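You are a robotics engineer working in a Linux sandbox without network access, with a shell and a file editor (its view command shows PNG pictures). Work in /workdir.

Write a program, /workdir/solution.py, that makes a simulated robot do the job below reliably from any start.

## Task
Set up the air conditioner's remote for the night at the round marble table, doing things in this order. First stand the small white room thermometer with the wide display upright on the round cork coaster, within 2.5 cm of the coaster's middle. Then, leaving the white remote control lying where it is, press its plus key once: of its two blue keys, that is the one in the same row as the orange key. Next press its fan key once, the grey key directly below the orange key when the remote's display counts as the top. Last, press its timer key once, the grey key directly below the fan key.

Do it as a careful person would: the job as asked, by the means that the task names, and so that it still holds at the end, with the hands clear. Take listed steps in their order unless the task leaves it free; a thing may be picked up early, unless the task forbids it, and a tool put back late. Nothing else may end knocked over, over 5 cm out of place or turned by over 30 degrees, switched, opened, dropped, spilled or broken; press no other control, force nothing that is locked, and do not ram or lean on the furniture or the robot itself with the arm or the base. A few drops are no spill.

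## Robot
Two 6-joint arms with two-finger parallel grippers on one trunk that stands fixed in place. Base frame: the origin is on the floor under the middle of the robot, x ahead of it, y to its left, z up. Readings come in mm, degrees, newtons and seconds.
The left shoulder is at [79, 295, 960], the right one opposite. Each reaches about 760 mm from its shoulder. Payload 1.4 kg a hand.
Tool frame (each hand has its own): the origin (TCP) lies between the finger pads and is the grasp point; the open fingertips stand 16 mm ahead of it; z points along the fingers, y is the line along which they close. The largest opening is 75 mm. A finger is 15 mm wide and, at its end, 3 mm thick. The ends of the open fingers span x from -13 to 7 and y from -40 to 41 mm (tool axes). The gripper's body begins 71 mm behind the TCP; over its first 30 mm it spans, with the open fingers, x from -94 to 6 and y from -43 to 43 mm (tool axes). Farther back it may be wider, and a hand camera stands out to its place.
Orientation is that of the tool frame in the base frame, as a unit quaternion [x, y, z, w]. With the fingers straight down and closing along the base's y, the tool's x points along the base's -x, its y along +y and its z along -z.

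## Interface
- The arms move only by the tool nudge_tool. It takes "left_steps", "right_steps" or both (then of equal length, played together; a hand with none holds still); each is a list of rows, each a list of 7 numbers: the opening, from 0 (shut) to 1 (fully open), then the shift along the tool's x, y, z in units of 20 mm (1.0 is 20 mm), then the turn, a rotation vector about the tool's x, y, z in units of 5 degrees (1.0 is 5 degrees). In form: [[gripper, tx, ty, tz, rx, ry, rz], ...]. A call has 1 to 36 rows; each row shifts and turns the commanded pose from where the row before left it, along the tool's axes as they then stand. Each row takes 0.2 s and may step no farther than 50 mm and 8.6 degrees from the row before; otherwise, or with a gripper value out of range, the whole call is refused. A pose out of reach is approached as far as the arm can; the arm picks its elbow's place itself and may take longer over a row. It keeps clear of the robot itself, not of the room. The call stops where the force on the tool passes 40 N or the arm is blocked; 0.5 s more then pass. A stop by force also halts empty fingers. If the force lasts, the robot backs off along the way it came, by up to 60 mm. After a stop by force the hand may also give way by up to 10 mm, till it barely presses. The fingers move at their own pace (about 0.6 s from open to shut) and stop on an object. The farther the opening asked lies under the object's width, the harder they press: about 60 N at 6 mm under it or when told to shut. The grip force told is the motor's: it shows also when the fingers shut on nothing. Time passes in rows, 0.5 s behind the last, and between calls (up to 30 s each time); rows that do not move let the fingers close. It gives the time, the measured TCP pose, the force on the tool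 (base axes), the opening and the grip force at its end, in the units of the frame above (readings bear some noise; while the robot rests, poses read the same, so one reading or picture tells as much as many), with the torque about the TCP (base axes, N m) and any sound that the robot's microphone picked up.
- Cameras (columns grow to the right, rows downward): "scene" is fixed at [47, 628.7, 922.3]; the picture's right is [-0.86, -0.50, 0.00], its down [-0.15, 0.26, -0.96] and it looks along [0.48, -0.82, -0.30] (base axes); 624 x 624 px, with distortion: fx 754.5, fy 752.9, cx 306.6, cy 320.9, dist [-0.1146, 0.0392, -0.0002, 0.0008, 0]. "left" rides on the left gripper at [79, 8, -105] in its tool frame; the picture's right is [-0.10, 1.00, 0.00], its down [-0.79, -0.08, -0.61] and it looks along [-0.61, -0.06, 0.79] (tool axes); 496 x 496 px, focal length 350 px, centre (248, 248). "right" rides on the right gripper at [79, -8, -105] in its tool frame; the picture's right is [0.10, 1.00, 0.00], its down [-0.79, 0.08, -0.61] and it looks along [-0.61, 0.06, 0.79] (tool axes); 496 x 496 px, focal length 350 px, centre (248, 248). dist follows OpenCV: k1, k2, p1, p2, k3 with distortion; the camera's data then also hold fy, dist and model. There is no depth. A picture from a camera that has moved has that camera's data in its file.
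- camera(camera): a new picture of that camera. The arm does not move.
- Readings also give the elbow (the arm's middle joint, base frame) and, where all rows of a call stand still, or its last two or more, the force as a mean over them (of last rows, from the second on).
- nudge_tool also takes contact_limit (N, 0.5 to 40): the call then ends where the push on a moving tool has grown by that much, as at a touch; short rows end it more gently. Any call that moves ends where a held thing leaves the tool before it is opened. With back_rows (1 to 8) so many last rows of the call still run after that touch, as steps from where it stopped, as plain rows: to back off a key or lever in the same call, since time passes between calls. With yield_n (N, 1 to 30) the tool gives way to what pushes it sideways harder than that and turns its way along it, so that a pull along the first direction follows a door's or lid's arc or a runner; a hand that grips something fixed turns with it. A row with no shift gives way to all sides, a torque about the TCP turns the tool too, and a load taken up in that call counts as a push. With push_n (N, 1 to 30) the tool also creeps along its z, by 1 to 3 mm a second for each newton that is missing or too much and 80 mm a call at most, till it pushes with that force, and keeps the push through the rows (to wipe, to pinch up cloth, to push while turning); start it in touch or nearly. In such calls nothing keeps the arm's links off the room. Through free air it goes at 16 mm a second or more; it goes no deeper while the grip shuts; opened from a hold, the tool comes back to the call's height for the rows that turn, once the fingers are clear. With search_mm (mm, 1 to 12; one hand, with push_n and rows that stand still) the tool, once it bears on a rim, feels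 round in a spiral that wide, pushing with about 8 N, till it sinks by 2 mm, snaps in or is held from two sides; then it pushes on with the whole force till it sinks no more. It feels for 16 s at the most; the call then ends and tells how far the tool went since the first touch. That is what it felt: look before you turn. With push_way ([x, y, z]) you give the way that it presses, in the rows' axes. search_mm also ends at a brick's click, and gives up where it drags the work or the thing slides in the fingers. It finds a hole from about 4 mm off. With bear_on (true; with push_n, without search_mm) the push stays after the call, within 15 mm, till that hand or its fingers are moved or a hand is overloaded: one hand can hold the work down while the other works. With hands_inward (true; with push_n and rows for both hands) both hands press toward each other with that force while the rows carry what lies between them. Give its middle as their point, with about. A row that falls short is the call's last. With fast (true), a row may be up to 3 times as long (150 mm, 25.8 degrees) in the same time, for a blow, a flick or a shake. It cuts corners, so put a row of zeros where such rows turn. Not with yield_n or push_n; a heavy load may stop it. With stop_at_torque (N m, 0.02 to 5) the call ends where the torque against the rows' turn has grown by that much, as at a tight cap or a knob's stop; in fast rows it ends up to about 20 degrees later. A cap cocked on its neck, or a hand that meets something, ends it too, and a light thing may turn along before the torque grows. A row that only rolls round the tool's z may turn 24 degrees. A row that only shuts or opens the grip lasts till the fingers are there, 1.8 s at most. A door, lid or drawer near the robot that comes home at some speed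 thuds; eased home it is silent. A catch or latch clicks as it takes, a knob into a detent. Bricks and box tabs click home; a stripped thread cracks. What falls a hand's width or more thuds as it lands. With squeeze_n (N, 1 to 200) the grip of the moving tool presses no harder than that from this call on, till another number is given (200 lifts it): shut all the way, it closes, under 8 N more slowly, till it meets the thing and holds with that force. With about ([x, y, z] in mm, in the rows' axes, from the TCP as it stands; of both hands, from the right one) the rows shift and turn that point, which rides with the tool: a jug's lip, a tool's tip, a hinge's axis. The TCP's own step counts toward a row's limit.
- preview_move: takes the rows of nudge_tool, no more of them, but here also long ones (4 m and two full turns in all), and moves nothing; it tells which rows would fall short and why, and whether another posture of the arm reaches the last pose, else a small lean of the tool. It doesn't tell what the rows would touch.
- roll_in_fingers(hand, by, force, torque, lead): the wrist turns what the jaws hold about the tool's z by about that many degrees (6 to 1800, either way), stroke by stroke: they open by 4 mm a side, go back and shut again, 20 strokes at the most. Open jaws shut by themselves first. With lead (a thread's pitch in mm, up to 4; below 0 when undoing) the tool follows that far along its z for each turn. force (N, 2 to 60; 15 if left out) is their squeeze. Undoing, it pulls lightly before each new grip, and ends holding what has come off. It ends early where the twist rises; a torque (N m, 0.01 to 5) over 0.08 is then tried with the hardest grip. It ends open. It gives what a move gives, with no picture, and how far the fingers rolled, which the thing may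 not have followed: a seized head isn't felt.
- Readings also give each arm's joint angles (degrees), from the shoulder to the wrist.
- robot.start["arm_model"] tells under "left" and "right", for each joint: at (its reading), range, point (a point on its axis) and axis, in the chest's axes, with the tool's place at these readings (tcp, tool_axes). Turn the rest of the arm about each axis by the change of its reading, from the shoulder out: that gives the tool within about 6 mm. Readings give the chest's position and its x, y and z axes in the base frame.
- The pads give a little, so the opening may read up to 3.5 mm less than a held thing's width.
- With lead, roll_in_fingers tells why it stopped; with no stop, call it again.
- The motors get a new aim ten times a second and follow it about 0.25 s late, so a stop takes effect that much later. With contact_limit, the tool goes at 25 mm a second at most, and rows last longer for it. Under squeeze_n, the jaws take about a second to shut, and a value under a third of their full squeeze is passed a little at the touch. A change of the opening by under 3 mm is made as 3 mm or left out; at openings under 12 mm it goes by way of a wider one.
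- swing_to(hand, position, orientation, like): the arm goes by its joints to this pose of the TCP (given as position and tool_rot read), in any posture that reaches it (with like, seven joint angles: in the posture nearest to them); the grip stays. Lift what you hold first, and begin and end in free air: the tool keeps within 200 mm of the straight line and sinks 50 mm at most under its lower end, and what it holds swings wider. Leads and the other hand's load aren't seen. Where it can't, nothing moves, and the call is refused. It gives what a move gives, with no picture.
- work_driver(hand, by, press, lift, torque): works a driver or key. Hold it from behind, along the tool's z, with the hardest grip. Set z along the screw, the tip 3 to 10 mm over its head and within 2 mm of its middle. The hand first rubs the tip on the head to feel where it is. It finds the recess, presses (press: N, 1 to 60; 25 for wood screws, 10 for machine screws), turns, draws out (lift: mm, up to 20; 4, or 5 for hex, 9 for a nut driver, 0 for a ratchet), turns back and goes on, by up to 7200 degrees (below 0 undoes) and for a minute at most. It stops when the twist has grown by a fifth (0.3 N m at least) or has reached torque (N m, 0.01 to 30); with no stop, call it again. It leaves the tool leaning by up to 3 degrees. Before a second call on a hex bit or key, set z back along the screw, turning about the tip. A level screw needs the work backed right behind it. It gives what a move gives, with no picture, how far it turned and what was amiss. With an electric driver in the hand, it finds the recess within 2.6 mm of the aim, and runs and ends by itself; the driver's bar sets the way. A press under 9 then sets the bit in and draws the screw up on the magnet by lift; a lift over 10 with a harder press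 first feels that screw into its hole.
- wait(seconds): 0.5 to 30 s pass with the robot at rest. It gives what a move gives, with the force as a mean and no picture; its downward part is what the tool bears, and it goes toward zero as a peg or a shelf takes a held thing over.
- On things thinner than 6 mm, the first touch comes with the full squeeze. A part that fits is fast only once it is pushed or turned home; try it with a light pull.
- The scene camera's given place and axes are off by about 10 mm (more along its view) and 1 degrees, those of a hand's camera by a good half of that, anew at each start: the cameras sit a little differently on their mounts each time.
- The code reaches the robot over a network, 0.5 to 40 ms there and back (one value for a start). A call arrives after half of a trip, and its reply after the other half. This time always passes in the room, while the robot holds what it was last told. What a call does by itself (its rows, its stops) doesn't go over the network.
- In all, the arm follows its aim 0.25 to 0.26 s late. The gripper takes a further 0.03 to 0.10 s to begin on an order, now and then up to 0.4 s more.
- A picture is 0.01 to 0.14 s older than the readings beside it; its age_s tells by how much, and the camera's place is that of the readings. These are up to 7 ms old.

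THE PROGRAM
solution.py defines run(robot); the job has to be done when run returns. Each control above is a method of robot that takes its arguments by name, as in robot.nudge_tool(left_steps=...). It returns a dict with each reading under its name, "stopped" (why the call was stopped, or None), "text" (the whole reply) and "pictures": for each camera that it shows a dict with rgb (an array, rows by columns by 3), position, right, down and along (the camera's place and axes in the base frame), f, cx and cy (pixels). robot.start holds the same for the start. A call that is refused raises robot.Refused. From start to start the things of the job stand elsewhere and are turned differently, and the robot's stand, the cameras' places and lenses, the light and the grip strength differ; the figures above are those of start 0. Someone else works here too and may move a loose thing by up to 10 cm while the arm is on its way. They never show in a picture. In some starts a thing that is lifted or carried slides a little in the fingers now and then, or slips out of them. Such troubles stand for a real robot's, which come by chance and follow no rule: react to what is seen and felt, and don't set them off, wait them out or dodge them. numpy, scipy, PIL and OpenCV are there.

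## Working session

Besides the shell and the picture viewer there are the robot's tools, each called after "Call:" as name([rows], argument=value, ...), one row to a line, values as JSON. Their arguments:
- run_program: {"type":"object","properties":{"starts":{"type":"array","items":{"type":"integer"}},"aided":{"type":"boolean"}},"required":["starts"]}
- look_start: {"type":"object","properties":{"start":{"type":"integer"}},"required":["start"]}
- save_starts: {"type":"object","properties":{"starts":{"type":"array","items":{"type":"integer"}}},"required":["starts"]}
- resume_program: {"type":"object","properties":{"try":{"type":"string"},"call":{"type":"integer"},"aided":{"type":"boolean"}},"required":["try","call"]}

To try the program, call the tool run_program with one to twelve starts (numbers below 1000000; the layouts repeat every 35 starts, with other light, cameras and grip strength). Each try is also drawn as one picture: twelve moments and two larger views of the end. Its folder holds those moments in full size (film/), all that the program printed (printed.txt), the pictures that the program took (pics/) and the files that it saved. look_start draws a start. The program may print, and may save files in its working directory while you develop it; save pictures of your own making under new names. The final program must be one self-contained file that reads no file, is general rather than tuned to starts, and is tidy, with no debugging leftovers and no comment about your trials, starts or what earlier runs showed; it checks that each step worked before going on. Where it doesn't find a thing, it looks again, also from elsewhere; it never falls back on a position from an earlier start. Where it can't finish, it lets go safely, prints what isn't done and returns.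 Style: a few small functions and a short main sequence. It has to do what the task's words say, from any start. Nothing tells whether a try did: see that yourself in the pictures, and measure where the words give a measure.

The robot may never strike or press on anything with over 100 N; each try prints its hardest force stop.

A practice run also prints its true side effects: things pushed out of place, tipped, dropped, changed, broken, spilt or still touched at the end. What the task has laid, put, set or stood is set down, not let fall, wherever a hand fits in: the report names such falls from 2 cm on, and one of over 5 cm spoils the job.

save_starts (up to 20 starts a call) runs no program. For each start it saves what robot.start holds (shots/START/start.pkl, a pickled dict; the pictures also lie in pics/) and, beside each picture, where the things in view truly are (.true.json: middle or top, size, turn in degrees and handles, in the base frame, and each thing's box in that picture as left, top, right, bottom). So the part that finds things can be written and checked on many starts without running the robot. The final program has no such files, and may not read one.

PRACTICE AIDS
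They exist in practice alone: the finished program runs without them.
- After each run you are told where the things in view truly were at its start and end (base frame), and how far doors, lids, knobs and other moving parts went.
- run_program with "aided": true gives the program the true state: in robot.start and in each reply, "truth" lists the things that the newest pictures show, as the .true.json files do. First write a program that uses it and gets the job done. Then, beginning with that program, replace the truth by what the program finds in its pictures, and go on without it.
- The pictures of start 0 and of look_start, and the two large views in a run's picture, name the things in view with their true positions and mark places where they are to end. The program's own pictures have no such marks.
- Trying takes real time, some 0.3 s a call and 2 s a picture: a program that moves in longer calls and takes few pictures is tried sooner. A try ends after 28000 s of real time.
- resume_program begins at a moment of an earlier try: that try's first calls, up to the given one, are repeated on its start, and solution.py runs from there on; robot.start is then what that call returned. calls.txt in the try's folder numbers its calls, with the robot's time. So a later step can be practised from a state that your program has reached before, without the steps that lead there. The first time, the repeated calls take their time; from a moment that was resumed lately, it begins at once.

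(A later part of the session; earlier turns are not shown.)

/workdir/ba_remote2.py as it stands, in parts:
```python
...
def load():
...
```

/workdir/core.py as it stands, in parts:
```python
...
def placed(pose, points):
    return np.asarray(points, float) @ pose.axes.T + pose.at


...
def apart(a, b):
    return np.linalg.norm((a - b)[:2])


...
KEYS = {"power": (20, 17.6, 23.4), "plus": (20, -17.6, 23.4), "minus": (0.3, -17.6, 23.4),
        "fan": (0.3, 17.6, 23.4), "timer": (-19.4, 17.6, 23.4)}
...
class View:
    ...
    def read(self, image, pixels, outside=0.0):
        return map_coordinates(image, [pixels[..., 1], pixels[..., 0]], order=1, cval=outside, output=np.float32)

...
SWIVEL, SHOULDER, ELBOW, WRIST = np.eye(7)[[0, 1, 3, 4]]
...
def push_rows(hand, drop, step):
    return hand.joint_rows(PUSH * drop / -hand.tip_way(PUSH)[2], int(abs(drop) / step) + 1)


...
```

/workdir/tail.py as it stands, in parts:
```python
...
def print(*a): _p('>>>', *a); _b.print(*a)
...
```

```bash
cd /workdir && cat hand.py steps.py
```

```text
def upright(pose):
    return Pose(pose.at, turn(UP, heading(pose.axes[:, 0])))


def colouring(view, model, pose):
    """How far the picture has the model's colours at this pose, from 0 to 1."""
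    scores = []
    for material, probes in model.probes:
        pixels = view.project(placed(pose, probes))
        pixels = pixels[view.read(view.hidden, pixels, outside=1) == 0]
        scores.append(view.read(view.maps[material], pixels).mean() if len(pixels) else 0.7)
    return np.mean(scores)


def locate(view, model, middle, radius, least_score, expected=None):
    """Where the thing stands in this view, within a radius of some place; None if it isn't seen there."""
    poses = guesses(view, model, middle, radius, np.clip(radius / 10, 2.5, 5), 3 if expected else 6)
    if model is THERMOMETER:
        poses += [Pose(p.at - 12 * p.axes[:, 0], turn(UP, 180) @ p.axes) for p in poses]
    wide = np.clip(16 * view.focal / np.linalg.norm(middle - view.camera.at), 16, 32)
    seeds = [(pose, wide) for pose in poses] + ([(upright(expected), reach) for reach in (6, wide)] if expected else [])
    best, best_rank = None, 0
    for guess, reach in seeds:
        pose, match, seen = fit(view, model.parts, guess, guess, (30, 30, 5, 2, 2, 20), reach)
        score = match * colouring(view, model, pose) * min(1, 2 * seen)
        rank = score * seen ** 0.3 * pose.axes[2, 2] ** 25
        if score > least_score and apart(pose.at, middle) < radius and rank > best_rank:
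            best, best_rank = pose, rank
    return best


# ---------------------------------------------------------------- motion

SWIVEL, SHOULDER, ELBOW, WRIST = np.eye(7)[[0, 1, 3, 4]]
TIP = (6, 0, 16)
REST = np.zeros(6)
# Places to look from: distance from the shoulder, outward swing from the table's middle, and the hand's lean.
LOOKOUTS = [(370, 5, 0), (330, 5, -15), (450, 5, 5), (370, 25, -5), (370, -18, -5), (440, 25, 10), (440, -18, 10)]


class Trouble(Exception):
    """A step did not go as planned."""


class Hand:
    """One arm. Its pose is the motors' reading, corrected by what its camera last saw."""

    def __init__(self, robot, side):
        self.robot, self.side, self.grip, self.clicks = robot, side, 1.0, 0
        self.note(robot.start)
        self.arm = robot.start["arm_model"][side]
        self.shoulder = np.r_[self.arm["point"][0][:2], TABLE_Z]
        self.mount = within(self.reading, camera_pose(robot.start["pictures"][side]))
        self.finger_fit = Fit(ORIGIN, 0, 0)
        self.error, self.table, self.load = ORIGIN, None, None
        self.lookouts = cycle(LOOKOUTS)

    def note(self, reply):
        self.reading = Pose(np.array(reply[self.side + "_position"]),
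                            Rotation.from_quat(reply[self.side + "_tool_rot"]).as_matrix())
        self.opening, self.joints = reply[self.side + "_width"], np.array(reply[self.side + "_joint angles"])

    @property
    def pose(self):
        return Pose(self.reading.at + self.error.at, self.error.axes @ self.reading.axes)

    def steps(self, rows):
        return {self.side + "_steps": [[self.grip, *map(float, row)] for row in rows]}

    def can_play(self, rows):
        return "fall short" not in self.robot.preview_move(**self.steps(rows))["text"]

    def play(self, rows):
        for first in range(0, len(rows), 36):
            reply = self.robot.nudge_tool(**self.steps(rows[first:first + 36]))
            self.note(reply)
            self.clicks += str(reply.get("heard")).count("click")
            if reply["stopped"]:
                raise Trouble(f"the {self.side} arm stopped: {reply['stopped']}")
            if "out of reach" in reply["text"]:
                raise Trouble(f"the {self.side} arm can't get there")

    def rows_for(self, shift, axes=None, step=30):
        spin = np.zeros(3) if axes is None else Rotation.from_matrix(self.pose.axes.T @ axes).as_rotvec(degrees=True)
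        count = int(np.ceil(max(1, np.linalg.norm(shift) / step, np.linalg.norm(spin) / min(8, step / 3))))
        return [np.r_[shift @ self.reading.axes @ turn(spin, i / count) / 20, spin / 5] / count for i in range(count)]

    def bent(self, changes):
        """The tool's pose in the chest's axes if the joints were turned by these angles."""
        pose = Pose(np.array(self.arm["tcp"]), np.array(self.arm["tool_axes"]).T)
        angles = self.joints + changes - self.arm["at"]
        for point, axis, angle in reversed(list(zip(self.arm["point"], self.arm["axis"], angles))):
            pose = joined(Pose(point - turn(axis, angle) @ point, turn(axis, angle)), pose)
        return pose

    def joint_rows(self, changes, count):
        poses = [self.bent(changes * share) for share in np.linspace(0, 1, count + 1)]
        steps = map(within, poses, poses[1:])
        return [np.r_[at / 20, Rotation.from_matrix(axes).as_rotvec(degrees=True) / 5] for at, axes in steps]

    def tip_way(self, joint):
        """How the fingertip moves for each degree of a joint's turn."""
        return placed(self.bent(joint / 2), TIP) - placed(self.bent(-joint / 2), TIP)

    def tip_rows(self, shift, step):
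        """Rows that shift the fingertip with the elbow held still, as its stick and slip would shake the tip."""
        joints = np.array([SWIVEL, SHOULDER, WRIST])
        changes = shift @ np.linalg.inv([self.tip_way(joint) for joint in joints]) @ joints
        return self.joint_rows(changes, int(np.linalg.norm(shift) / step) + 1)

    def move(self, at, axes=None, step=30, tolerance=None):
        """Go straight to a pose; with a tolerance, make up for what the joints' friction leaves undone."""
        for _ in range(6):
            self.play(self.rows_for(at - self.pose.at, axes, step) + [REST])
            if tolerance is None or np.linalg.norm(at - self.pose.at) < tolerance:
                return
            axes = None

    def set_grip(self, grip):
        self.grip = grip
        self.play([REST] * 3)

    def look(self):
        """A new view, with the gripper masked out. The open fingers show how the camera sits on its mount."""
        view = View(self.robot.camera(camera=self.side)["pictures"][self.side])
        self.reading = joined(view.camera, within(self.mount, ORIGIN))
        if self.opening > 70:
            view.camera = self.mount
            result = fit(view, fingers(self.opening, [FINGERTIP]), ORIGIN, ORIGIN, (6, 6, 6, 0.3, 0.3, 0.3), 24)
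            self.finger_fit = max(self.finger_fit, result, key=lambda r: r.match)
        view.camera = within(self.finger_fit.pose, self.mount)
        view.hide(fingers(self.opening, [FINGERTIP, FINGER_ROOT]), ORIGIN)
        view.hidden[int(view.project(np.array([6, 0, -55]))[1]):] = 1
        view.camera = joined(self.pose, view.camera)
        return view

    def level(self, view, seen):
        """Correct the hand's pose and its view, given that a thing seen at this pose stands flat on the table."""
        camera, thing = within(self.pose, view.camera), within(self.pose, seen)
        tilt = Rotation.align_vectors([UP], [seen.axes[:, 2]])[0].as_matrix()
        self.error = Pose(self.error.at, tilt @ self.error.axes)
        self.error = Pose(self.error.at + UP * (TABLE_Z - placed(self.pose, thing.at)[2]), self.error.axes)
        view.camera = joined(self.pose, camera)
        return joined(self.pose, thing)

    def find_table(self, view):
        if self.table is None:
            guess, slack = guesses(view, TABLE, np.r_[self.pose.at[:2], TABLE_Z], 400, 10, 1)[0], (40, 40, 8, 4, 4, 0.1)
        else:
            guess, slack = Pose(self.table, np.eye(3)), (15, 15, 8, 2.5, 2.5, 0.1)
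        table, match, seen = fit(view, TABLE.parts, guess, guess, slack, 32)
        if match > 0.5 and seen > 0.1:
            self.table = self.level(view, table).at


def aim(direction, lean):
    """Tool axes with the fingers down, leaning by so many degrees toward a compass direction."""
    return turn(UP, direction) @ turn((0, 1, 0), 180 - lean)


def lift(hand):
    """Raise the hand clear of everything on the table, slanting forward if the robot's body is in the way."""
    for slant in (0, 0.5, 1.5):
        gap = TABLE_Z + 150 - hand.pose.at[2]
        if gap > 15:
            with suppress(Trouble):
                hand.move(hand.pose.at + gap * np.array([slant, 0, 1]), step=20)


def perch(hand, radius, direction, lean):
    """Go to a place high over the table, so far from the shoulder, or as near to it as the arm gets."""
    lift(hand)
    with suppress(Trouble):
        hand.move(hand.shoulder + radius * flat(direction) + 290 * UP, aim(direction, lean))


def park(hand):
    perch(hand, 330, 0, 0)


def survey(hand, models):
    """Look over the table from one place after another until all these things are found, the remote first."""
    outward = np.sign(hand.shoulder[1])
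    found = {model.name: None for model in models}
    for radius, swing, lean in islice(hand.lookouts, 2 * len(LOOKOUTS)):
        middle = -30 * outward if hand.table is None else heading(hand.table - hand.shoulder)
        perch(hand, radius, middle + swing * outward, lean)
        view = hand.look()
        hand.find_table(view)
        for model in models:
            if hand.table is not None and (model is REMOTE or found["remote"]):
                found[model.name] = locate(view, model, hand.table, MARBLE_RADIUS, 0.6) or found[model.name]
            if found[model.name]:
                view.hide(REMOTE_BODY if model is REMOTE else model.parts, found[model.name])
        if all(found.values()):
            return list(found.values())
    raise Trouble("can't find the " + " or the ".join(name for name in found if not found[name]))


def track(view, model, expected, leeway):
    """Find a thing again near where it was last seen."""
    pose = locate(view, model, expected.at, leeway, 0.35, expected)
    if pose is None:
        raise Trouble(f"the {model.name} is no longer where it was")
    return pose


# ---------------------------------------------------------------- the thermometer

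GRIP_POINT = (-5.8, 0, 64)


def grip_pose(hand, thermometer, lean, skew, distance):
    """The tool's pose at some distance from taking the thermometer by its faces, coming along its edge."""
    edge, outward = thermometer.axes[:, 1], thermometer.at - hand.shoulder
    direction = heading(edge * np.sign(edge @ outward))
    direction += np.clip(heading(outward) - direction, -skew, skew)
    return Pose(placed(thermometer, GRIP_POINT) - distance * aim(direction, lean + 8)[:, 2], aim(direction, lean))


def choose_grip(hand, thermometer, coaster):
    """A lean that will reach out to the coaster, if the arm can take the thermometer so; askew as a last resort."""
    wanted = np.interp(apart(coaster.at, hand.shoulder), (550, 640), (30, 50))
    for lean, skew in ((wanted, 0), (30, 0), (20, 0), (45, 12), (10, 0), (45, 24)):
        far, near = (grip_pose(hand, thermometer, lean, skew, distance) for distance in (128, -10))
        if hand.can_play(hand.rows_for(far.at - hand.pose.at, far.axes) + [np.r_[within(far, near).at / 20, 0, 0, 0]]):
            return lean, skew
    raise Trouble("the thermometer is out of reach")


def grasp(hand, thermometer, lean, skew):
    """Close in on the thermometer, looking at every stop, and take it."""
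    for distance, step, tolerance, leeway in ((128, 30, None, 40), (77, 15, None, 20), (32, 15, 3, 20), (4, 15, 2.5, 10)):
        hand.move(*grip_pose(hand, thermometer, lean, skew, distance), step, tolerance)
        view = hand.look()
        thermometer = hand.level(view, track(view, THERMOMETER, thermometer, leeway))
    hand.set_grip(0.5)
    hand.set_grip(0)
    if not 14 < hand.opening < 26:
        raise Trouble("the fingers missed the thermometer")
    face = hand.pose.axes[:, 1] * np.sign(hand.pose.axes[:, 1] @ thermometer.axes[:, 0])
    hand.load = within(hand.pose, Pose(thermometer.at, turn(UP, heading(face))))


def watch_load(hand):
    """Look how the thermometer now sits in the fingers; gives the view, with the thermometer masked out."""
    view = hand.look()
    expected = joined(hand.pose, hand.load)
    fits = [fit(view, THERMOMETER.parts, expected, expected, (8, 8, 8, 5, 5, 5), reach) for reach in (6, 32)]
    pose, match, _ = max(fits, key=lambda result: result.match)
    if hand.opening < 12 or match < 0.45:
        raise Trouble("the thermometer slipped")
    hand.load = within(hand.pose, pose)
    if within(pose, hand.pose).at[2] > 80:
        raise Trouble("the thermometer hangs too low in the fingers")
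    view.hide(THERMOMETER.parts, pose)
    return view


def carry_to(hand, foot, direction=None, tolerance=None):
    """Bring the held thermometer's foot to a place, upright, with the hand pointing in that direction."""
    swing = 0 if direction is None else direction - heading(hand.pose.axes[:, 2])
    goal = Pose(foot, turn(UP, swing) @ upright(joined(hand.pose, hand.load)).axes)
    hand.move(*joined(goal, within(hand.load, ORIGIN)), step=14, tolerance=tolerance)
    return watch_load(hand)


def foot_of(hand):
    return placed(hand.pose, hand.load.at)


def clear_of(remote, point):
    """The nearest place at which the carried thermometer keeps clear of the remote."""
    along = np.clip((point - remote.at) @ remote.axes[:, 0], -55, 55)
    away = (point - placed(remote, (along, 0, 0))) * (1, 1, 0)
    return point + away * max(0, 100 / np.linalg.norm(away) - 1)


def carry(hand, coaster, remote):
    """Carry the thermometer low over the table till the coaster lies just ahead; gives the view from there."""
    start = foot_of(hand) + 22 * UP
    carry_to(hand, start, tolerance=4)
    first, last = heading(hand.pose.axes[:, 2]), heading(coaster.at - hand.shoulder)
    end = np.r_[coaster.at[:2], TABLE_Z + 25] - 80 * flat(last)
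    for share in (0.35, 0.7, 1):
        view = carry_to(hand, clear_of(remote, start + share * (end - start)), first + share * (last - first))
    return view


def centre(hand, view, coaster):
    """Bring the held thermometer just over the coaster's middle, coming lower as it gets nearer."""
    for _ in range(8):
        coaster = hand.level(view, upright(track(view, COASTER, coaster, 130)))
        foot, direction = foot_of(hand), heading(coaster.at - hand.shoulder)
        goal = coaster.at - 3 * flat(direction)
        gap = apart(goal, foot)
        if gap < 6 and foot[2] < TABLE_Z + 16:
            return coaster
        goal += (foot - goal) * (1, 1, 0) * (0.3 if gap > 50 else 0) + UP * np.interp(gap, (10, 50), (12, 25))
        view = carry_to(hand, goal, direction, None if gap > 50 else 2.5)
    raise Trouble("the thermometer did not settle over the coaster")


def set_down(hand):
    """Go down in small steps till the hand lags behind them, as the thermometer bears on something."""
    top = hand.reading.at[2]
    hand.play([REST] * 3)
    for step in range(20):
        lag = 3 * step - (top - hand.reading.at[2])
        if hand.opening < 12 or lag > (6 if foot_of(hand)[2] < TABLE_Z + 16 else 15):
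            return
        hand.move(hand.pose.at - 3 * UP)


def let_go(hand):
    """Put down whatever the hand holds, open it, and draw it back."""
    with suppress(Trouble):
        if hand.load:
            set_down(hand)
    hand.load = None
    with suppress(Trouble):
        if hand.grip < 1:
            hand.set_grip(0.45)
            hand.set_grip(1)
        if hand.pose.at[2] < TABLE_Z + 110:
            hand.move(hand.pose.at - 55 * flat(heading(hand.pose.axes[:, 2])) + 65 * UP, step=15)


def stands_on(view, thermometer, coaster):
    thermometer = track(view, THERMOMETER, thermometer, 30)
    view.hide(THERMOMETER.parts, thermometer)
    return apart(thermometer.at, track(view, COASTER, coaster, 30).at) < 16


def stand_thermometer(hand):
    for _ in range(7):
        remote, thermometer, coaster = survey(hand, [REMOTE, THERMOMETER, COASTER])
        if apart(thermometer.at, coaster.at) < 12:
            return
        try:
            grasp(hand, thermometer, *choose_grip(hand, thermometer, coaster))
            coaster = centre(hand, carry(hand, coaster, remote), coaster)
            thermometer = joined(hand.pose, hand.load)
            let_go(hand)
            if stands_on(hand.look(), thermometer, coaster):
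                return
        except Trouble as trouble:
            print(f"Starting over: {trouble}.")
            let_go(hand)
    raise Trouble("the thermometer did not stay on the coaster")


# ---------------------------------------------------------------- the keys

# All three joints bear toward the key. One that gave way under it would make the fingertip hop and press twice.
PUSH = SHOULDER + 0.25 * WRIST + 0.2 * ELBOW


def push_rows(hand, drop, step):
    return hand.joint_rows(PUSH * drop / -hand.tip_way(PUSH)[2], int(abs(drop) / step) + 1)


def sight(hand, remote, key):
    """The fingertip's height over a key, and the level shift that brings the key into the path of a push."""
    way, offset = hand.tip_way(PUSH), placed(hand.pose, TIP) - placed(remote, KEYS[key])
    return offset[2], offset[2] * way / way[2] - offset


def hover(hand, remote, key):
    """Bring the fingertip down toward a key, correcting by what the camera sees at each stop."""
    target = placed(remote, KEYS[key])
    direction = heading(target - hand.shoulder)
    axes = aim(direction, np.clip((apart(target, hand.shoulder) - 425) / 4, 28, 42))
    hand.move(target + 55 * UP + 55 * flat(direction) - axes @ TIP, axes)
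    hand.play(hand.joint_rows(3 * ELBOW, 3))
    for goal in (28, 18, 10, 10, 10, 10, 10):
        remote = track(hand.look(), REMOTE, remote, 40 if goal > 20 else 15)
        height, shift = sight(hand, remote, key)
        if height < 4:
            break
        if height < 15 and np.linalg.norm(shift) < 2.5:
            return remote, height
        hand.play(hand.tip_rows(shift, 6) + push_rows(hand, max(0, height - goal), 5))
    raise Trouble(f"the fingertip did not settle over the {key} key")


def press(hand, remote, key):
    """Press a key till it has clicked once; gives the remote's latest pose."""
    clicks, depth = hand.clicks, 12
    for _ in range(8):
        try:
            remote, height = hover(hand, remote or survey(hand, [REMOTE])[0], key)
            if hand.clicks == clicks:
                hand.play(push_rows(hand, height + depth, 2.5) + [REST] + push_rows(hand, -28 - depth, 11))
                depth += 1
        except Trouble as trouble:
            print(f"Starting over: {trouble}.")
            remote = None
        if hand.clicks > clicks:
            return remote
    raise Trouble(f"the {key} key did not click")


def run(robot):
    left, right = Hand(robot, "left"), Hand(robot, "right")
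    to_do = ["thermometer", "plus", "fan", "timer"]
    try:
        left.look(), right.look()
        park(right)
        stand_thermometer(left)
        to_do.remove("thermometer")
        park(left)
        remote, = survey(right, [REMOTE])
        right.set_grip(0)
        while to_do:
            remote = press(right, remote, to_do[0])
            to_do.pop(0)
    except (Trouble, robot.Refused) as trouble:
        print(f"Not done: {', '.join(to_do)}, because {trouble}.")
        let_go(left)
        park(left)
    park(right)
```

```bash
cd /workdir && cat tail.py build.sh exp11.py st2.py; ls
```

```text
# ======== dev harness
import pickle as _pk, traceback as _tb
_run, _fit, _locate = run, fit, locate
_LOG, _LOOKS, _TXT = [], [], []
import builtins as _b
def _p(*a): _TXT.append(' '.join(map(str, a)))
def print(*a): _p('>>>', *a); _b.print(*a)
np.set_printoptions(suppress=True, precision=1, linewidth=200)
_look = Hand.look
def _l(self):
    before = dict(side=self.side, mount=tuple(self.mount), finger_fit=(tuple(self.finger_fit.pose), *self.finger_fit[1:]), error=tuple(self.error), table=self.table, opening=self.opening)
    v = _look(self)
    import sys
    _LOOKS.append(dict(before, reply=_LOG[-1], where=sys._getframe(1).f_code.co_name, camera=tuple(v.camera), tool=tuple(self.pose), found={}))
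    _p(f'  look{len(_LOOKS)-1} {self.side} {_LOOKS[-1]["where"]} tcp {self.pose.at} err {Rotation.from_matrix(self.error.axes).as_rotvec(degrees=True)[:2]} dz {self.error.at[2]:.1f} fing {self.finger_fit.pose.at} {self.finger_fit.match:.2f}')
    return v
Hand.look = _l
_F = {}; _R = []
def fit(view, parts, *a, **k):
    r = _fit(view, parts, *a, **k)
    import sys
    if parts is TABLE.parts: _p(f'     table {r.match:.2f}/{r.seen:.2f} at {r.pose.at} up {r.pose.axes[:2,2]*57.3}')
    if sys._getframe(1).f_code.co_name == 'watch_load' and a[-1] == 32:
        r0 = r; r = max(r, _R[-1], key=lambda q: q.match)
        _LOOKS[-1]['found']['thermometer'] = tuple(r.pose)
        _p(f'     held {r.match:.2f}/{r.seen:.2f} at {r.pose.at} up {r.pose.axes[:2,2]*57.3} moved {r.pose.at-a[1].at}')
        r = r0
    _R.append(r); return r
def locate(view, model, *a, **k):
    _R.clear(); p = _locate(view, model, *a, **k)
    if p is None: _p(f'     {model.name} NONE', [f'{r.match:.2f}/{r.seen:.2f}' for r in sorted(_R, key=lambda r: -r.match)[:3]])
    else:
        r = [r for r in _R if r.pose is p]; _LOOKS[-1]['found'][model.name] = tuple(p); _LOOKS[-1]['camera'] = tuple(view.camera)
        _p(f'     {model.name}', f'{r[0].match:.2f}/{r[0].seen:.2f}' if r else '', f'at {p.at} yaw {heading(p.axes[:,0]):.1f} up {p.axes[:2,2]*57.3}')
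    return p
class _Robot:
    def __init__(s, r): s.r = r; s.start = r.start; s.Refused = r.Refused
    def __getattr__(s, n):
        def call(**k):
            o = getattr(s.r, n)(**k); _LOG.append(o)
            if n == 'nudge_tool':
                side = 'left' if 'left_steps' in k else 'right'; rows = np.array(k[side + '_steps'])
                Rm = Rotation.from_quat(o[side + '_tool_rot']).as_matrix()
                _p(f'    mv {side[0]} n{len(rows)} ~{Rm @ rows[:,1:4].sum(0)*20} -> {np.array(o[side+"_position"])} F {o[side+"_force"]} w {o[side+"_width"]} el {o[side+"_joint angles"][3]:.0f} t {o["time"]}', o['stopped'] or '', 'HEARD ' + str(o['heard']) if 'heard' in o else '', {q: o[q] for q in o if not q.startswith(('left', 'right', 'chest')) and q not in ('head pan, tilt', 'time', 'text', 'stopped', 'pictures', 'truth', 'heard')} or '', ' | '.join(x for x in o['text'].split('\n') if x and not x.startswith(('left_', 'right_', 'chest', 'time', 'heard', 'head', 'truth', 'left joints', 'right joints')))[:400])
            return o
        return call
def run(robot):
    try: _run(_Robot(robot))
    except Exception: print(_tb.format_exc())
    print('heard', ' '.join(str(o['heard'].count('click') or o['heard']) for o in _LOG if o.get('heard')), 'looks', len(_LOOKS))
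    open('log.txt', 'w').write('\n'.join(_TXT))
    _pk.dump(dict(start=robot.start, looks=_LOOKS), open('looks.pkl', 'wb'))



_sight = sight
def sight(hand, remote, key):
    h, sh = _sight(hand, remote, key)
    _p('SIGHT', key, round(h, 1), sh @ turn(UP, heading(hand.pose.at - hand.shoulder)), 'lean', round(np.degrees(np.arccos(-hand.pose.axes[2, 2]))))
    return h, sh
_choose = choose_grip
def choose_grip(*a):
    l = _choose(*a); _p('LEAN', l); return l
_press = press
EXTRA = 0
def press(hand, remote, key):
    remote = _press(hand, remote, key)
    if key == 'timer' and EXTRA:
        n = len(_LOOKS)
        for k in ('plus', 'fan', 'timer') * EXTRA: remote = _press(hand, remote, k); del _LOOKS[n:]
    return remote
cat vis.py hand.py steps.py > core.py; cat core.py tail.py > solution.py; python3 -c "import solution"

import json
def _run(robot):
    global PUSH
    rng = np.random.default_rng(int(abs(robot.start['right_position'][0] * 100)))
    hand = Hand(robot, "right")
    hand.look()
    remote, = survey(hand, [REMOTE])
    hand.set_grip(0)
    out = []
    for n in range(240):
        key = ('plus', 'fan', 'timer')[n % 3]
        P = dict(lean=rng.uniform(24, 40), w=rng.uniform(0, .7), e=rng.uniform(0, .6), speed=rng.uniform(1.5, 3.5), depth=rng.uniform(10.5, 16), up=rng.uniform(4, 16), hold=int(rng.integers(0, 3)), key=key)
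        PUSH = SHOULDER + P['w'] * WRIST + P['e'] * ELBOW
        target = placed(remote, KEYS[key]); direction = heading(target - hand.shoulder)
        axes = aim(direction, P['lean'])
        try:
            c0 = hand.clicks
            hand.move(target + 55 * UP + 55 * flat(direction) - axes @ TIP, axes)
            hand.play(hand.joint_rows(3 * ELBOW, 3))
            for i, goal in enumerate((28, 18, 10, 10, 10, 10, 10)):
                if i == 2 or n < 3: remote = track(hand.look(), REMOTE, remote, 40)
                height, shift = _sight(hand, remote, key)
                if height < 4: raise Trouble('low')
                if height < 15 and np.linalg.norm(shift) < 2.5: break
                hand.play(hand.tip_rows(shift, 6) + push_rows(hand, max(0, height - goal), 5))
            else: raise Trouble('unsettled')
            c1 = hand.clicks; way = hand.tip_way(PUSH); sh = shift @ turn(UP, direction)
            P.update(el=hand.joints[3], true_lean=np.degrees(np.arccos(-hand.pose.axes[2, 2])), back=np.linalg.norm(way[:2] / way[2]), height=height, mx=sh[0], my=sh[1], stops=i, r=apart(target, hand.shoulder), rx=remote.at[0], ry=remote.at[1])
            hand.play(push_rows(hand, height + P['depth'], P['speed']) + [REST] * P['hold'] + push_rows(hand, -28 - P['depth'], P['up']))
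            P.update(n=hand.clicks - c1, early=c1 - c0)
        except (Trouble, robot.Refused) as t:
            P['trouble'] = str(t)
            with suppress(Trouble): hand.move(hand.pose.at + 30 * UP)
        out.append({k: (v if isinstance(v, (str, int)) else float(v)) for k, v in P.items()})
        _LOOKS.clear(); del _LOG[:-8]; _TXT.clear()
    json.dump(out, open('res.json', 'w'))
    _LOG.clear()
import json,glob,sys,numpy as np,collections
from scipy.optimize import minimize
D=[]
for f in sorted(sum((glob.glob(f'runs/{r}_*/res.json') for r in sys.argv[1:]),[])):
    d=json.load(open(f)); ok=[p for p in d if 'n' in p]
    for a,b in zip(ok,ok[1:]): a['drift']=float(np.hypot(b['rx']-a['rx'],b['ry']-a['ry']))
    for p in ok: p['run']=f.split('/')[1]
    print(f.split('/')[1],dict(collections.Counter(p['n'] for p in ok)),'early',sum(p['early'] for p in ok),dict(collections.Counter(p['trouble'] for p in d if 'trouble' in p)),'el %.0f'%np.mean([p['el'] for p in ok]),'rx',[round(p['rx']) for p in ok[::30]])
    D+=ok
y=np.array([p['n']>1 for p in D]); z=np.array([p['n']==0 for p in D]); print(len(D),'multi',y.sum(),'none',z.sum())
for k in ('lean','true_lean','w','e','speed','depth','up','hold','el','back','height','mx','my'):
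    x=np.array([p[k] for p in D]); q=np.quantile(x,np.linspace(0,1,6)) if k!='hold' else np.array([0,.5,1.5,2])
    b=np.clip(np.searchsorted(q,x)-1,0,len(q)-2); print(f'{k:10}',' '.join(f'[{q[i]:.2f}] {y[b==i].sum():2d}/{z[b==i].sum():d}' for i in range(len(q)-1)),f'[{q[-1]:.2f}]')
print({k:sum(p['n']>1 for p in D if p['key']==k) for k in ('plus','fan','timer')})
ba_remote.pkl
ba_remote.py
ba_remote2.py
ba_th.py
build.sh
cal1.py
cal2.py
cal3.py
cal4.py
core.py
dbg.py
disp.py
exp1.py
exp10.py
exp11.py
exp2.py
exp3.py
exp4.py
exp5.py
exp6.py
exp7.py
exp8.py
exp9.py
explib.py
gate.pkl
hand.py
hand_019.py
kin.py
lg.sh
mont.py
mp.py
ov.py
pics
res.py
runs
shots
solution.py
st.py
st2.py
start0
steps.py
steps_019.py
steps_old.py
summ.py
t_clear.py
t_dbg.py
t_det.py
t_fing.py
t_g.py
t_gate.py
t_gate2.py
t_hold.py
t_rem.py
t_sv.py
t_tab.py
t_th.py
t_tr.py
tail.py
vis.py
vis_019.py
vis_old.py
vw.py
```

```bash
cd /workdir && cat > st3.py <<'E'
import json,glob,sys,numpy as np
from scipy.optimize import minimize
D=[]
for f in sorted(sum((glob.glob(f'runs/{r}_*/res.json') for r in sys.argv[1:]),[])):
    for p in json.load(open(f)):
        if 'n' in p: p['run']=f.split('/')[1]; D.append(p)
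y=np.array([p['n']>1 for p in D])*1.
g=lambda k:np.array([p[k] for p in D])
for run in sorted(set(g('run'))):
    m=g('run')==run
    print(run,'r %.0f'%g('r')[m].mean(),' '.join(f'[{a}] {int(y[m&(g("lean")>=a)&(g("lean")<a+4)].sum())}/{(m&(g("lean")>=a)&(g("lean")<a+4)).sum()} el{g("el")[m&(g("lean")>=a)&(g("lean")<a+4)].mean():.0f} tl{g("true_lean")[m&(g("lean")>=a)&(g("lean")<a+4)].mean():.0f}' for a in (24,28,32,36)))
ks=['true_lean','el','w','e','speed','depth','up','height','mx','my']
X=np.array([g(k) for k in ks]).T; mu,sd=X.mean(0),X.std(0); Z=(X-mu)/sd
F=np.c_[np.ones(len(y)),Z,Z**2,Z[:,0]*Z[:,1],Z[:,0]*Z[:,2],Z[:,0]*Z[:,3],Z[:,2]*Z[:,3],Z[:,0]*Z[:,5]]
names=['1']+ks+[k+'^2' for k in ks]+['tl*el','tl*w','tl*e','w*e','tl*depth']
f=lambda b:(np.logaddexp(0,F@b)-y*(F@b)).sum()+1.0*(b[1:]**2).sum()
b=minimize(f,np.zeros(F.shape[1])).x
p=1/(1+np.exp(-F@b)); se=np.sqrt(np.diag(np.linalg.inv((F.T*(p*(1-p)))@F+2*np.eye(len(b)))))
for n,v,s in zip(names,b,se): print(f'{n:12} {v:6.2f} ±{s:.2f}', '*' if abs(v)>2*s else '')
print(dict(zip(ks,mu.round(2))),dict(zip(ks,sd.round(2))))
for p in D:
    if p['n']>1 and 29<p['lean']: print(p['run'][-7:],p['key'],p['n'],' '.join(f'{k} {p[k]:.2f}' if k in 'we' else f'{k} {p[k]:.1f}' for k in ['lean']+ks))
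E
python3 st3.py 024
```

```text
024_start35 r 519 [24] 9/52 el52 tl19 [28] 4/57 el64 tl23 [32] 1/70 el71 tl28 [36] 0/58 el78 tl32
024_start38 r 485 [24] 0/62 el75 tl20 [28] 1/63 el81 tl24 [32] 0/61 el88 tl28 [36] 1/54 el93 tl32
024_start41 r 431 [24] 3/50 el95 tl21 [28] 1/54 el99 tl25 [32] 3/78 el107 tl30 [36] 3/58 el109 tl34
024_start44 r 445 [24] 2/59 el87 tl20 [28] 0/70 el94 tl25 [32] 1/55 el99 tl29 [36] 0/56 el103 tl33
024_start48 r 478 [24] 2/62 el77 tl20 [28] 0/46 el84 tl24 [32] 0/71 el91 tl28 [36] 3/61 el96 tl32
024_start59 r 525 [24] 15/57 el49 tl19 [28] 2/53 el60 tl23 [32] 1/60 el69 tl27 [36] 2/69 el77 tl31
1             -5.71 ±0.46 *
true_lean     -0.22 ±0.25 
el            -0.14 ±0.19 
w              0.57 ±0.20 *
e              0.83 ±0.22 *
speed          0.00 ±0.14 
depth         -0.15 ±0.16 
up            -0.48 ±0.17 *
height         0.11 ±0.14 
mx             0.18 ±0.17 
my             0.24 ±0.19 
true_lean^2   -0.02 ±0.24 
el^2           0.83 ±0.19 *
w^2            0.17 ±0.17 
e^2            0.20 ±0.19 
speed^2        0.37 ±0.16 *
depth^2        0.01 ±0.17 
up^2           0.09 ±0.18 
height^2       0.07 ±0.07 
mx^2          -0.15 ±0.12 
my^2          -0.37 ±0.16 *
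tl*el         -0.16 ±0.31 
tl*w           0.18 ±0.15 
tl*e           0.29 ±0.16 
w*e           -0.27 ±0.18 
tl*depth       0.14 ±0.13 
{'true_lean': np.float64(26.34), 'el': np.float64(83.66), 'w': np.float64(0.36), 'e': np.float64(0.31), 'speed': np.float64(2.51), 'depth': np.float64(13.24), 'up': np.float64(10.06), 'height': np.float64(9.77), 'mx': np.float64(0.78), 'my': np.float64(-0.06)} {'true_lean': np.float64(4.85), 'el': np.float64(17.12), 'w': np.float64(0.2), 'e': np.float64(0.17), 'speed': np.float64(0.57), 'depth': np.float64(1.57), 'up': np.float64(3.51), 'height': np.float64(1.26), 'mx': np.float64(0.84), 'my': np.float64(0.78)}
start35 fan 2 lean 32.5 true_lean 26.0 el 65.4 w 0.61 e 0.41 speed 2.9 depth 12.2 up 6.8 height 11.3 mx 0.2 my 0.5
start35 fan 2 lean 29.8 true_lean 22.5 el 58.6 w 0.49 e 0.19 speed 2.8 depth 12.6 up 11.9 height 9.2 mx 0.2 my 0.7
start35 fan 2 lean 29.7 true_lean 22.7 el 57.9 w 0.13 e 0.35 speed 3.3 depth 12.4 up 4.9 height 11.4 mx -0.5 my -0.1
start35 fan 2 lean 29.3 true_lean 22.3 el 56.7 w 0.23 e 0.53 speed 3.4 depth 11.2 up 8.8 height 9.4 mx 0.1 my -0.4
start35 fan 2 lean 29.3 true_lean 21.9 el 51.0 w 0.03 e 0.35 speed 2.6 depth 13.9 up 14.8 height 11.9 mx 0.8 my -0.1
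start38 timer 2 lean 38.3 true_lean 34.5 el 104.0 w 0.65 e 0.56 speed 3.1 depth 11.0 up 8.3 height 9.7 mx 0.6 my -0.5
start38 plus 2 lean 29.4 true_lean 23.5 el 74.8 w 0.51 e 0.44 speed 3.3 depth 10.6 up 6.0 height 9.0 mx 0.4 my 0.2
start41 fan 2 lean 33.3 true_lean 31.5 el 113.0 w 0.60 e 0.59 speed 2.6 depth 13.1 up 13.6 height 9.4 mx -0.3 my -0.1
start41 timer 2 lean 33.0 true_lean 31.6 el 116.3 w 0.24 e 0.57 speed 1.7 depth 10.9 up 6.9 height 9.3 mx -0.1 my -0.2
start41 timer 2 lean 30.3 true_lean 26.9 el 109.7 w 0.08 e 0.49 speed 3.2 depth 14.2 up 7.5 height 8.7 mx 0.2 my -0.7
start41 timer 2 lean 35.1 true_lean 32.2 el 113.0 w 0.57 e 0.57 speed 3.1 depth 11.0 up 8.4 height 10.3 mx 2.1 my 1.1
start41 timer 2 lean 39.9 true_lean 37.3 el 115.3 w 0.41 e 0.56 speed 2.7 depth 15.4 up 5.5 height 8.7 mx -0.8 my 0.9
start41 timer 2 lean 39.5 true_lean 35.7 el 113.7 w 0.41 e 0.48 speed 1.9 depth 15.3 up 7.4 height 9.0 mx 0.8 my -0.4
start41 timer 2 lean 38.3 true_lean 33.9 el 107.5 w 0.35 e 0.48 speed 2.8 depth 15.4 up 7.6 height 9.1 mx 0.1 my -0.2
start44 fan 2 lean 34.9 true_lean 30.7 el 99.0 w 0.66 e 0.47 speed 1.7 depth 13.9 up 9.0 height 8.7 mx 1.7 my -0.3
start48 timer 2 lean 38.7 true_lean 33.3 el 100.9 w 0.15 e 0.45 speed 1.5 depth 14.0 up 4.2 height 8.2 mx 1.2 my -0.1
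start48 plus 3 lean 37.9 true_lean 32.2 el 91.8 w 0.27 e 0.49 speed 3.3 depth 12.3 up 5.3 height 8.9 mx 0.9 my -0.1
start48 timer 2 lean 37.6 true_lean 30.5 el 98.2 w 0.68 e 0.03 speed 1.8 depth 10.9 up 4.5 height 8.9 mx 1.5 my -0.3
start59 fan 2 lean 36.1 true_lean 29.7 el 69.1 w 0.38 e 0.41 speed 2.7 depth 14.0 up 6.6 height 13.9 mx 2.1 my -0.5
start59 timer 2 lean 38.1 true_lean 32.3 el 81.9 w 0.68 e 0.57 speed 1.6 depth 11.5 up 11.1 height 10.9 mx 1.6 my -0.7
start59 timer 2 lean 30.7 true_lean 23.4 el 68.0 w 0.44 e 0.07 speed 3.4 depth 13.1 up 6.8 height 11.4 mx 0.4 my 0.5
start59 fan 2 lean 35.5 true_lean 27.9 el 69.8 w 0.64 e 0.29 speed 2.9 depth 15.6 up 7.8 height 9.8 mx 2.2 my 0.5
```

```bash
cd /workdir && ls shots | tr '\n' ' '; python3 - <<'E'
import json,glob,numpy as np
for s in range(25):
    fs=glob.glob(f'shots/{s}/**/*scene*.true.json',recursive=True)
    if not fs: continue
    d=json.load(open(fs[0]))
    if s==0: print(json.dumps(d)[:600])
E
sed -n 1,200p steps.py | grep -n "lean\|depth\|PUSH" | tail -20
```

```text
0 1 10 11 12 13 14 15 16 17 18 19 2 20 21 22 23 24 3 4 5 6 7 8 9 {"time_s": 0.0, "things": [{"name": "room thermometer", "centre": [434.0, 161.0, 592.0], "size": [92.0, 50.0, 84.0], "yaw": -90.0, "tilt": 0, "foot_top_z": [550.0, 634.0], "box": [152, 416, 242, 540]}, {"name": "coaster", "top": [630.0, 81.0, 556.0], "size": [80.0, 80.0], "yaw": -135.0}, {"name": "white remote plus key", "centre": [518.0, -79.0, 573.0], "handles": [[518.0, -79.0, 574.0]], "moves": "slides", "axis": [0.0, 0.0, -1.0], "now": -0.0, "shut_open": [0.0, 1.0], "box": [258, 386, 272, 392]}, {"name": "white remote fan key", "centre": [496.0, -45.0, 573.0], "handles": [[496.0, -45.0, 57
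3:def aim(direction, lean):
4:    """Tool axes with the fingers down, leaning by so many degrees toward a compass direction."""
5:    return turn(UP, direction) @ turn((0, 1, 0), 180 - lean)
17:def perch(hand, radius, direction, lean):
21:        hand.move(hand.shoulder + radius * flat(direction) + 290 * UP, aim(direction, lean))
32:    for radius, swing, lean in islice(hand.lookouts, 2 * len(LOOKOUTS)):
34:        perch(hand, radius, middle + swing * outward, lean)
60:def grip_pose(hand, thermometer, lean, skew, distance):
65:    return Pose(placed(thermometer, GRIP_POINT) - distance * aim(direction, lean + 8)[:, 2], aim(direction, lean))
69:    """A lean that will reach out to the coaster, if the arm can take the thermometer so; askew as a last resort."""
71:    for lean, skew in ((wanted, 0), (30, 0), (20, 0), (45, 12), (10, 0), (45, 24)):
72:        far, near = (grip_pose(hand, thermometer, lean, skew, distance) for distance in (128, -10))
74:            return lean, skew
78:def grasp(hand, thermometer, lean, skew):
81:        hand.move(*grip_pose(hand, thermometer, lean, skew, distance), step, tolerance)
```

```bash
cd /workdir && python3 - <<'E'
import json,glob,numpy as np,pickle
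for s in range(25):
    fs=glob.glob(f'shots/{s}/**/*scene*.true.json',recursive=True)
    d=json.load(open(fs[0])); st=pickle.load(open(f'shots/{s}/start.pkl','rb'))
    sh=np.array(st['arm_model']['right']['point'][0][:2])
    print(s,[(t['name'].split()[-2],round(np.linalg.norm(np.array(t['centre'][:2])-sh))) for t in d['things'] if any(k in t['name'] for k in('plus','fan','timer'))])
E
grep -n "PUSH =\|np.clip((apart\|depth = \|clicks, depth\|push_rows(hand, height" steps.py
```

```text
0 [('plus', 509), ('fan', 505), ('timer', 488)]
1 [('plus', 397), ('fan', 394), ('timer', 377)]
2 [('plus', 464), ('fan', 463), ('timer', 446)]
3 [('plus', 464), ('fan', 463), ('timer', 446)]
4 [('plus', 509), ('fan', 505), ('timer', 488)]
5 [('plus', 464), ('fan', 463), ('timer', 446)]
6 [('plus', 397), ('fan', 394), ('timer', 377)]
7 [('plus', 464), ('fan', 463), ('timer', 446)]
8 [('plus', 464), ('fan', 463), ('timer', 446)]
9 [('plus', 449), ('fan', 454), ('timer', 439)]
10 [('plus', 449), ('fan', 454), ('timer', 439)]
11 [('plus', 509), ('fan', 505), ('timer', 488)]
12 [('plus', 464), ('fan', 463), ('timer', 446)]
13 [('plus', 489), ('fan', 482), ('timer', 464)]
14 [('plus', 464), ('fan', 463), ('timer', 446)]
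15 [('plus', 421), ('fan', 422), ('timer', 406)]
16 [('plus', 509), ('fan', 505), ('timer', 488)]
17 [('plus', 464), ('fan', 463), ('timer', 446)]
18 [('plus', 464), ('fan', 463), ('timer', 446)]
19 [('plus', 442), ('fan', 437), ('timer', 420)]
20 [('plus', 464), ('fan', 463), ('timer', 446)]
21 [('plus', 490), ('fan', 492), ('timer', 477)]
22 [('plus', 397), ('fan', 394), ('timer', 377)]
23 [('plus', 397), ('fan', 394), ('timer', 377)]
24 [('plus', 532), ('fan', 532), ('timer', 516)]
203:PUSH = SHOULDER + 0.25 * WRIST + 0.2 * ELBOW
220:    axes = aim(direction, np.clip((apart(target, hand.shoulder) - 425) / 4, 28, 42))
236:    clicks, depth = hand.clicks, 12
241:                hand.play(push_rows(hand, height + depth, 2.5) + [REST] + push_rows(hand, -28 - depth, 11))
```

```bash
cd /workdir && python3 - <<'E'
s=open('steps.py').read()
s=s.replace("PUSH = SHOULDER + 0.25 * WRIST + 0.2 * ELBOW","PUSH = SHOULDER + 0.2 * WRIST + 0.15 * ELBOW")
s=s.replace("np.clip((apart(target, hand.shoulder) - 425) / 4, 28, 42)","np.interp(apart(target, hand.shoulder), (430, 570), (29, 43))")
s=s.replace("clicks, depth = hand.clicks, 12","clicks, depth = hand.clicks, 13")
s=s.replace("push_rows(hand, -28 - depth, 11)","push_rows(hand, -28 - depth, 14)")
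open('steps.py','w').write(s)
e=open('exp11.py').read()
e=e.replace("range(240)","range(180)")
e=e.replace("P = dict(lean=rng.uniform(24, 40), w=rng.uniform(0, .7), e=rng.uniform(0, .6), speed=rng.uniform(1.5, 3.5), depth=rng.uniform(10.5, 16), up=rng.uniform(4, 16), hold=int(rng.integers(0, 3)), key=key)",
"P = dict(lean=np.interp(apart(placed(remote, KEYS[key]), hand.shoulder), (430, 570), (29, 43)) + rng.uniform(-3, 3), w=rng.uniform(0.05, .35), e=rng.uniform(0.03, .27), speed=rng.uniform(2, 3), depth=rng.uniform(12, 14), up=rng.uniform(11, 17), hold=1, key=key)")
open('exp12.py','w').write(e)
E
sh build.sh; cat core.py tail.py exp12.py > solution.py; python3 -c "import solution"
```

```text
(no output)
```

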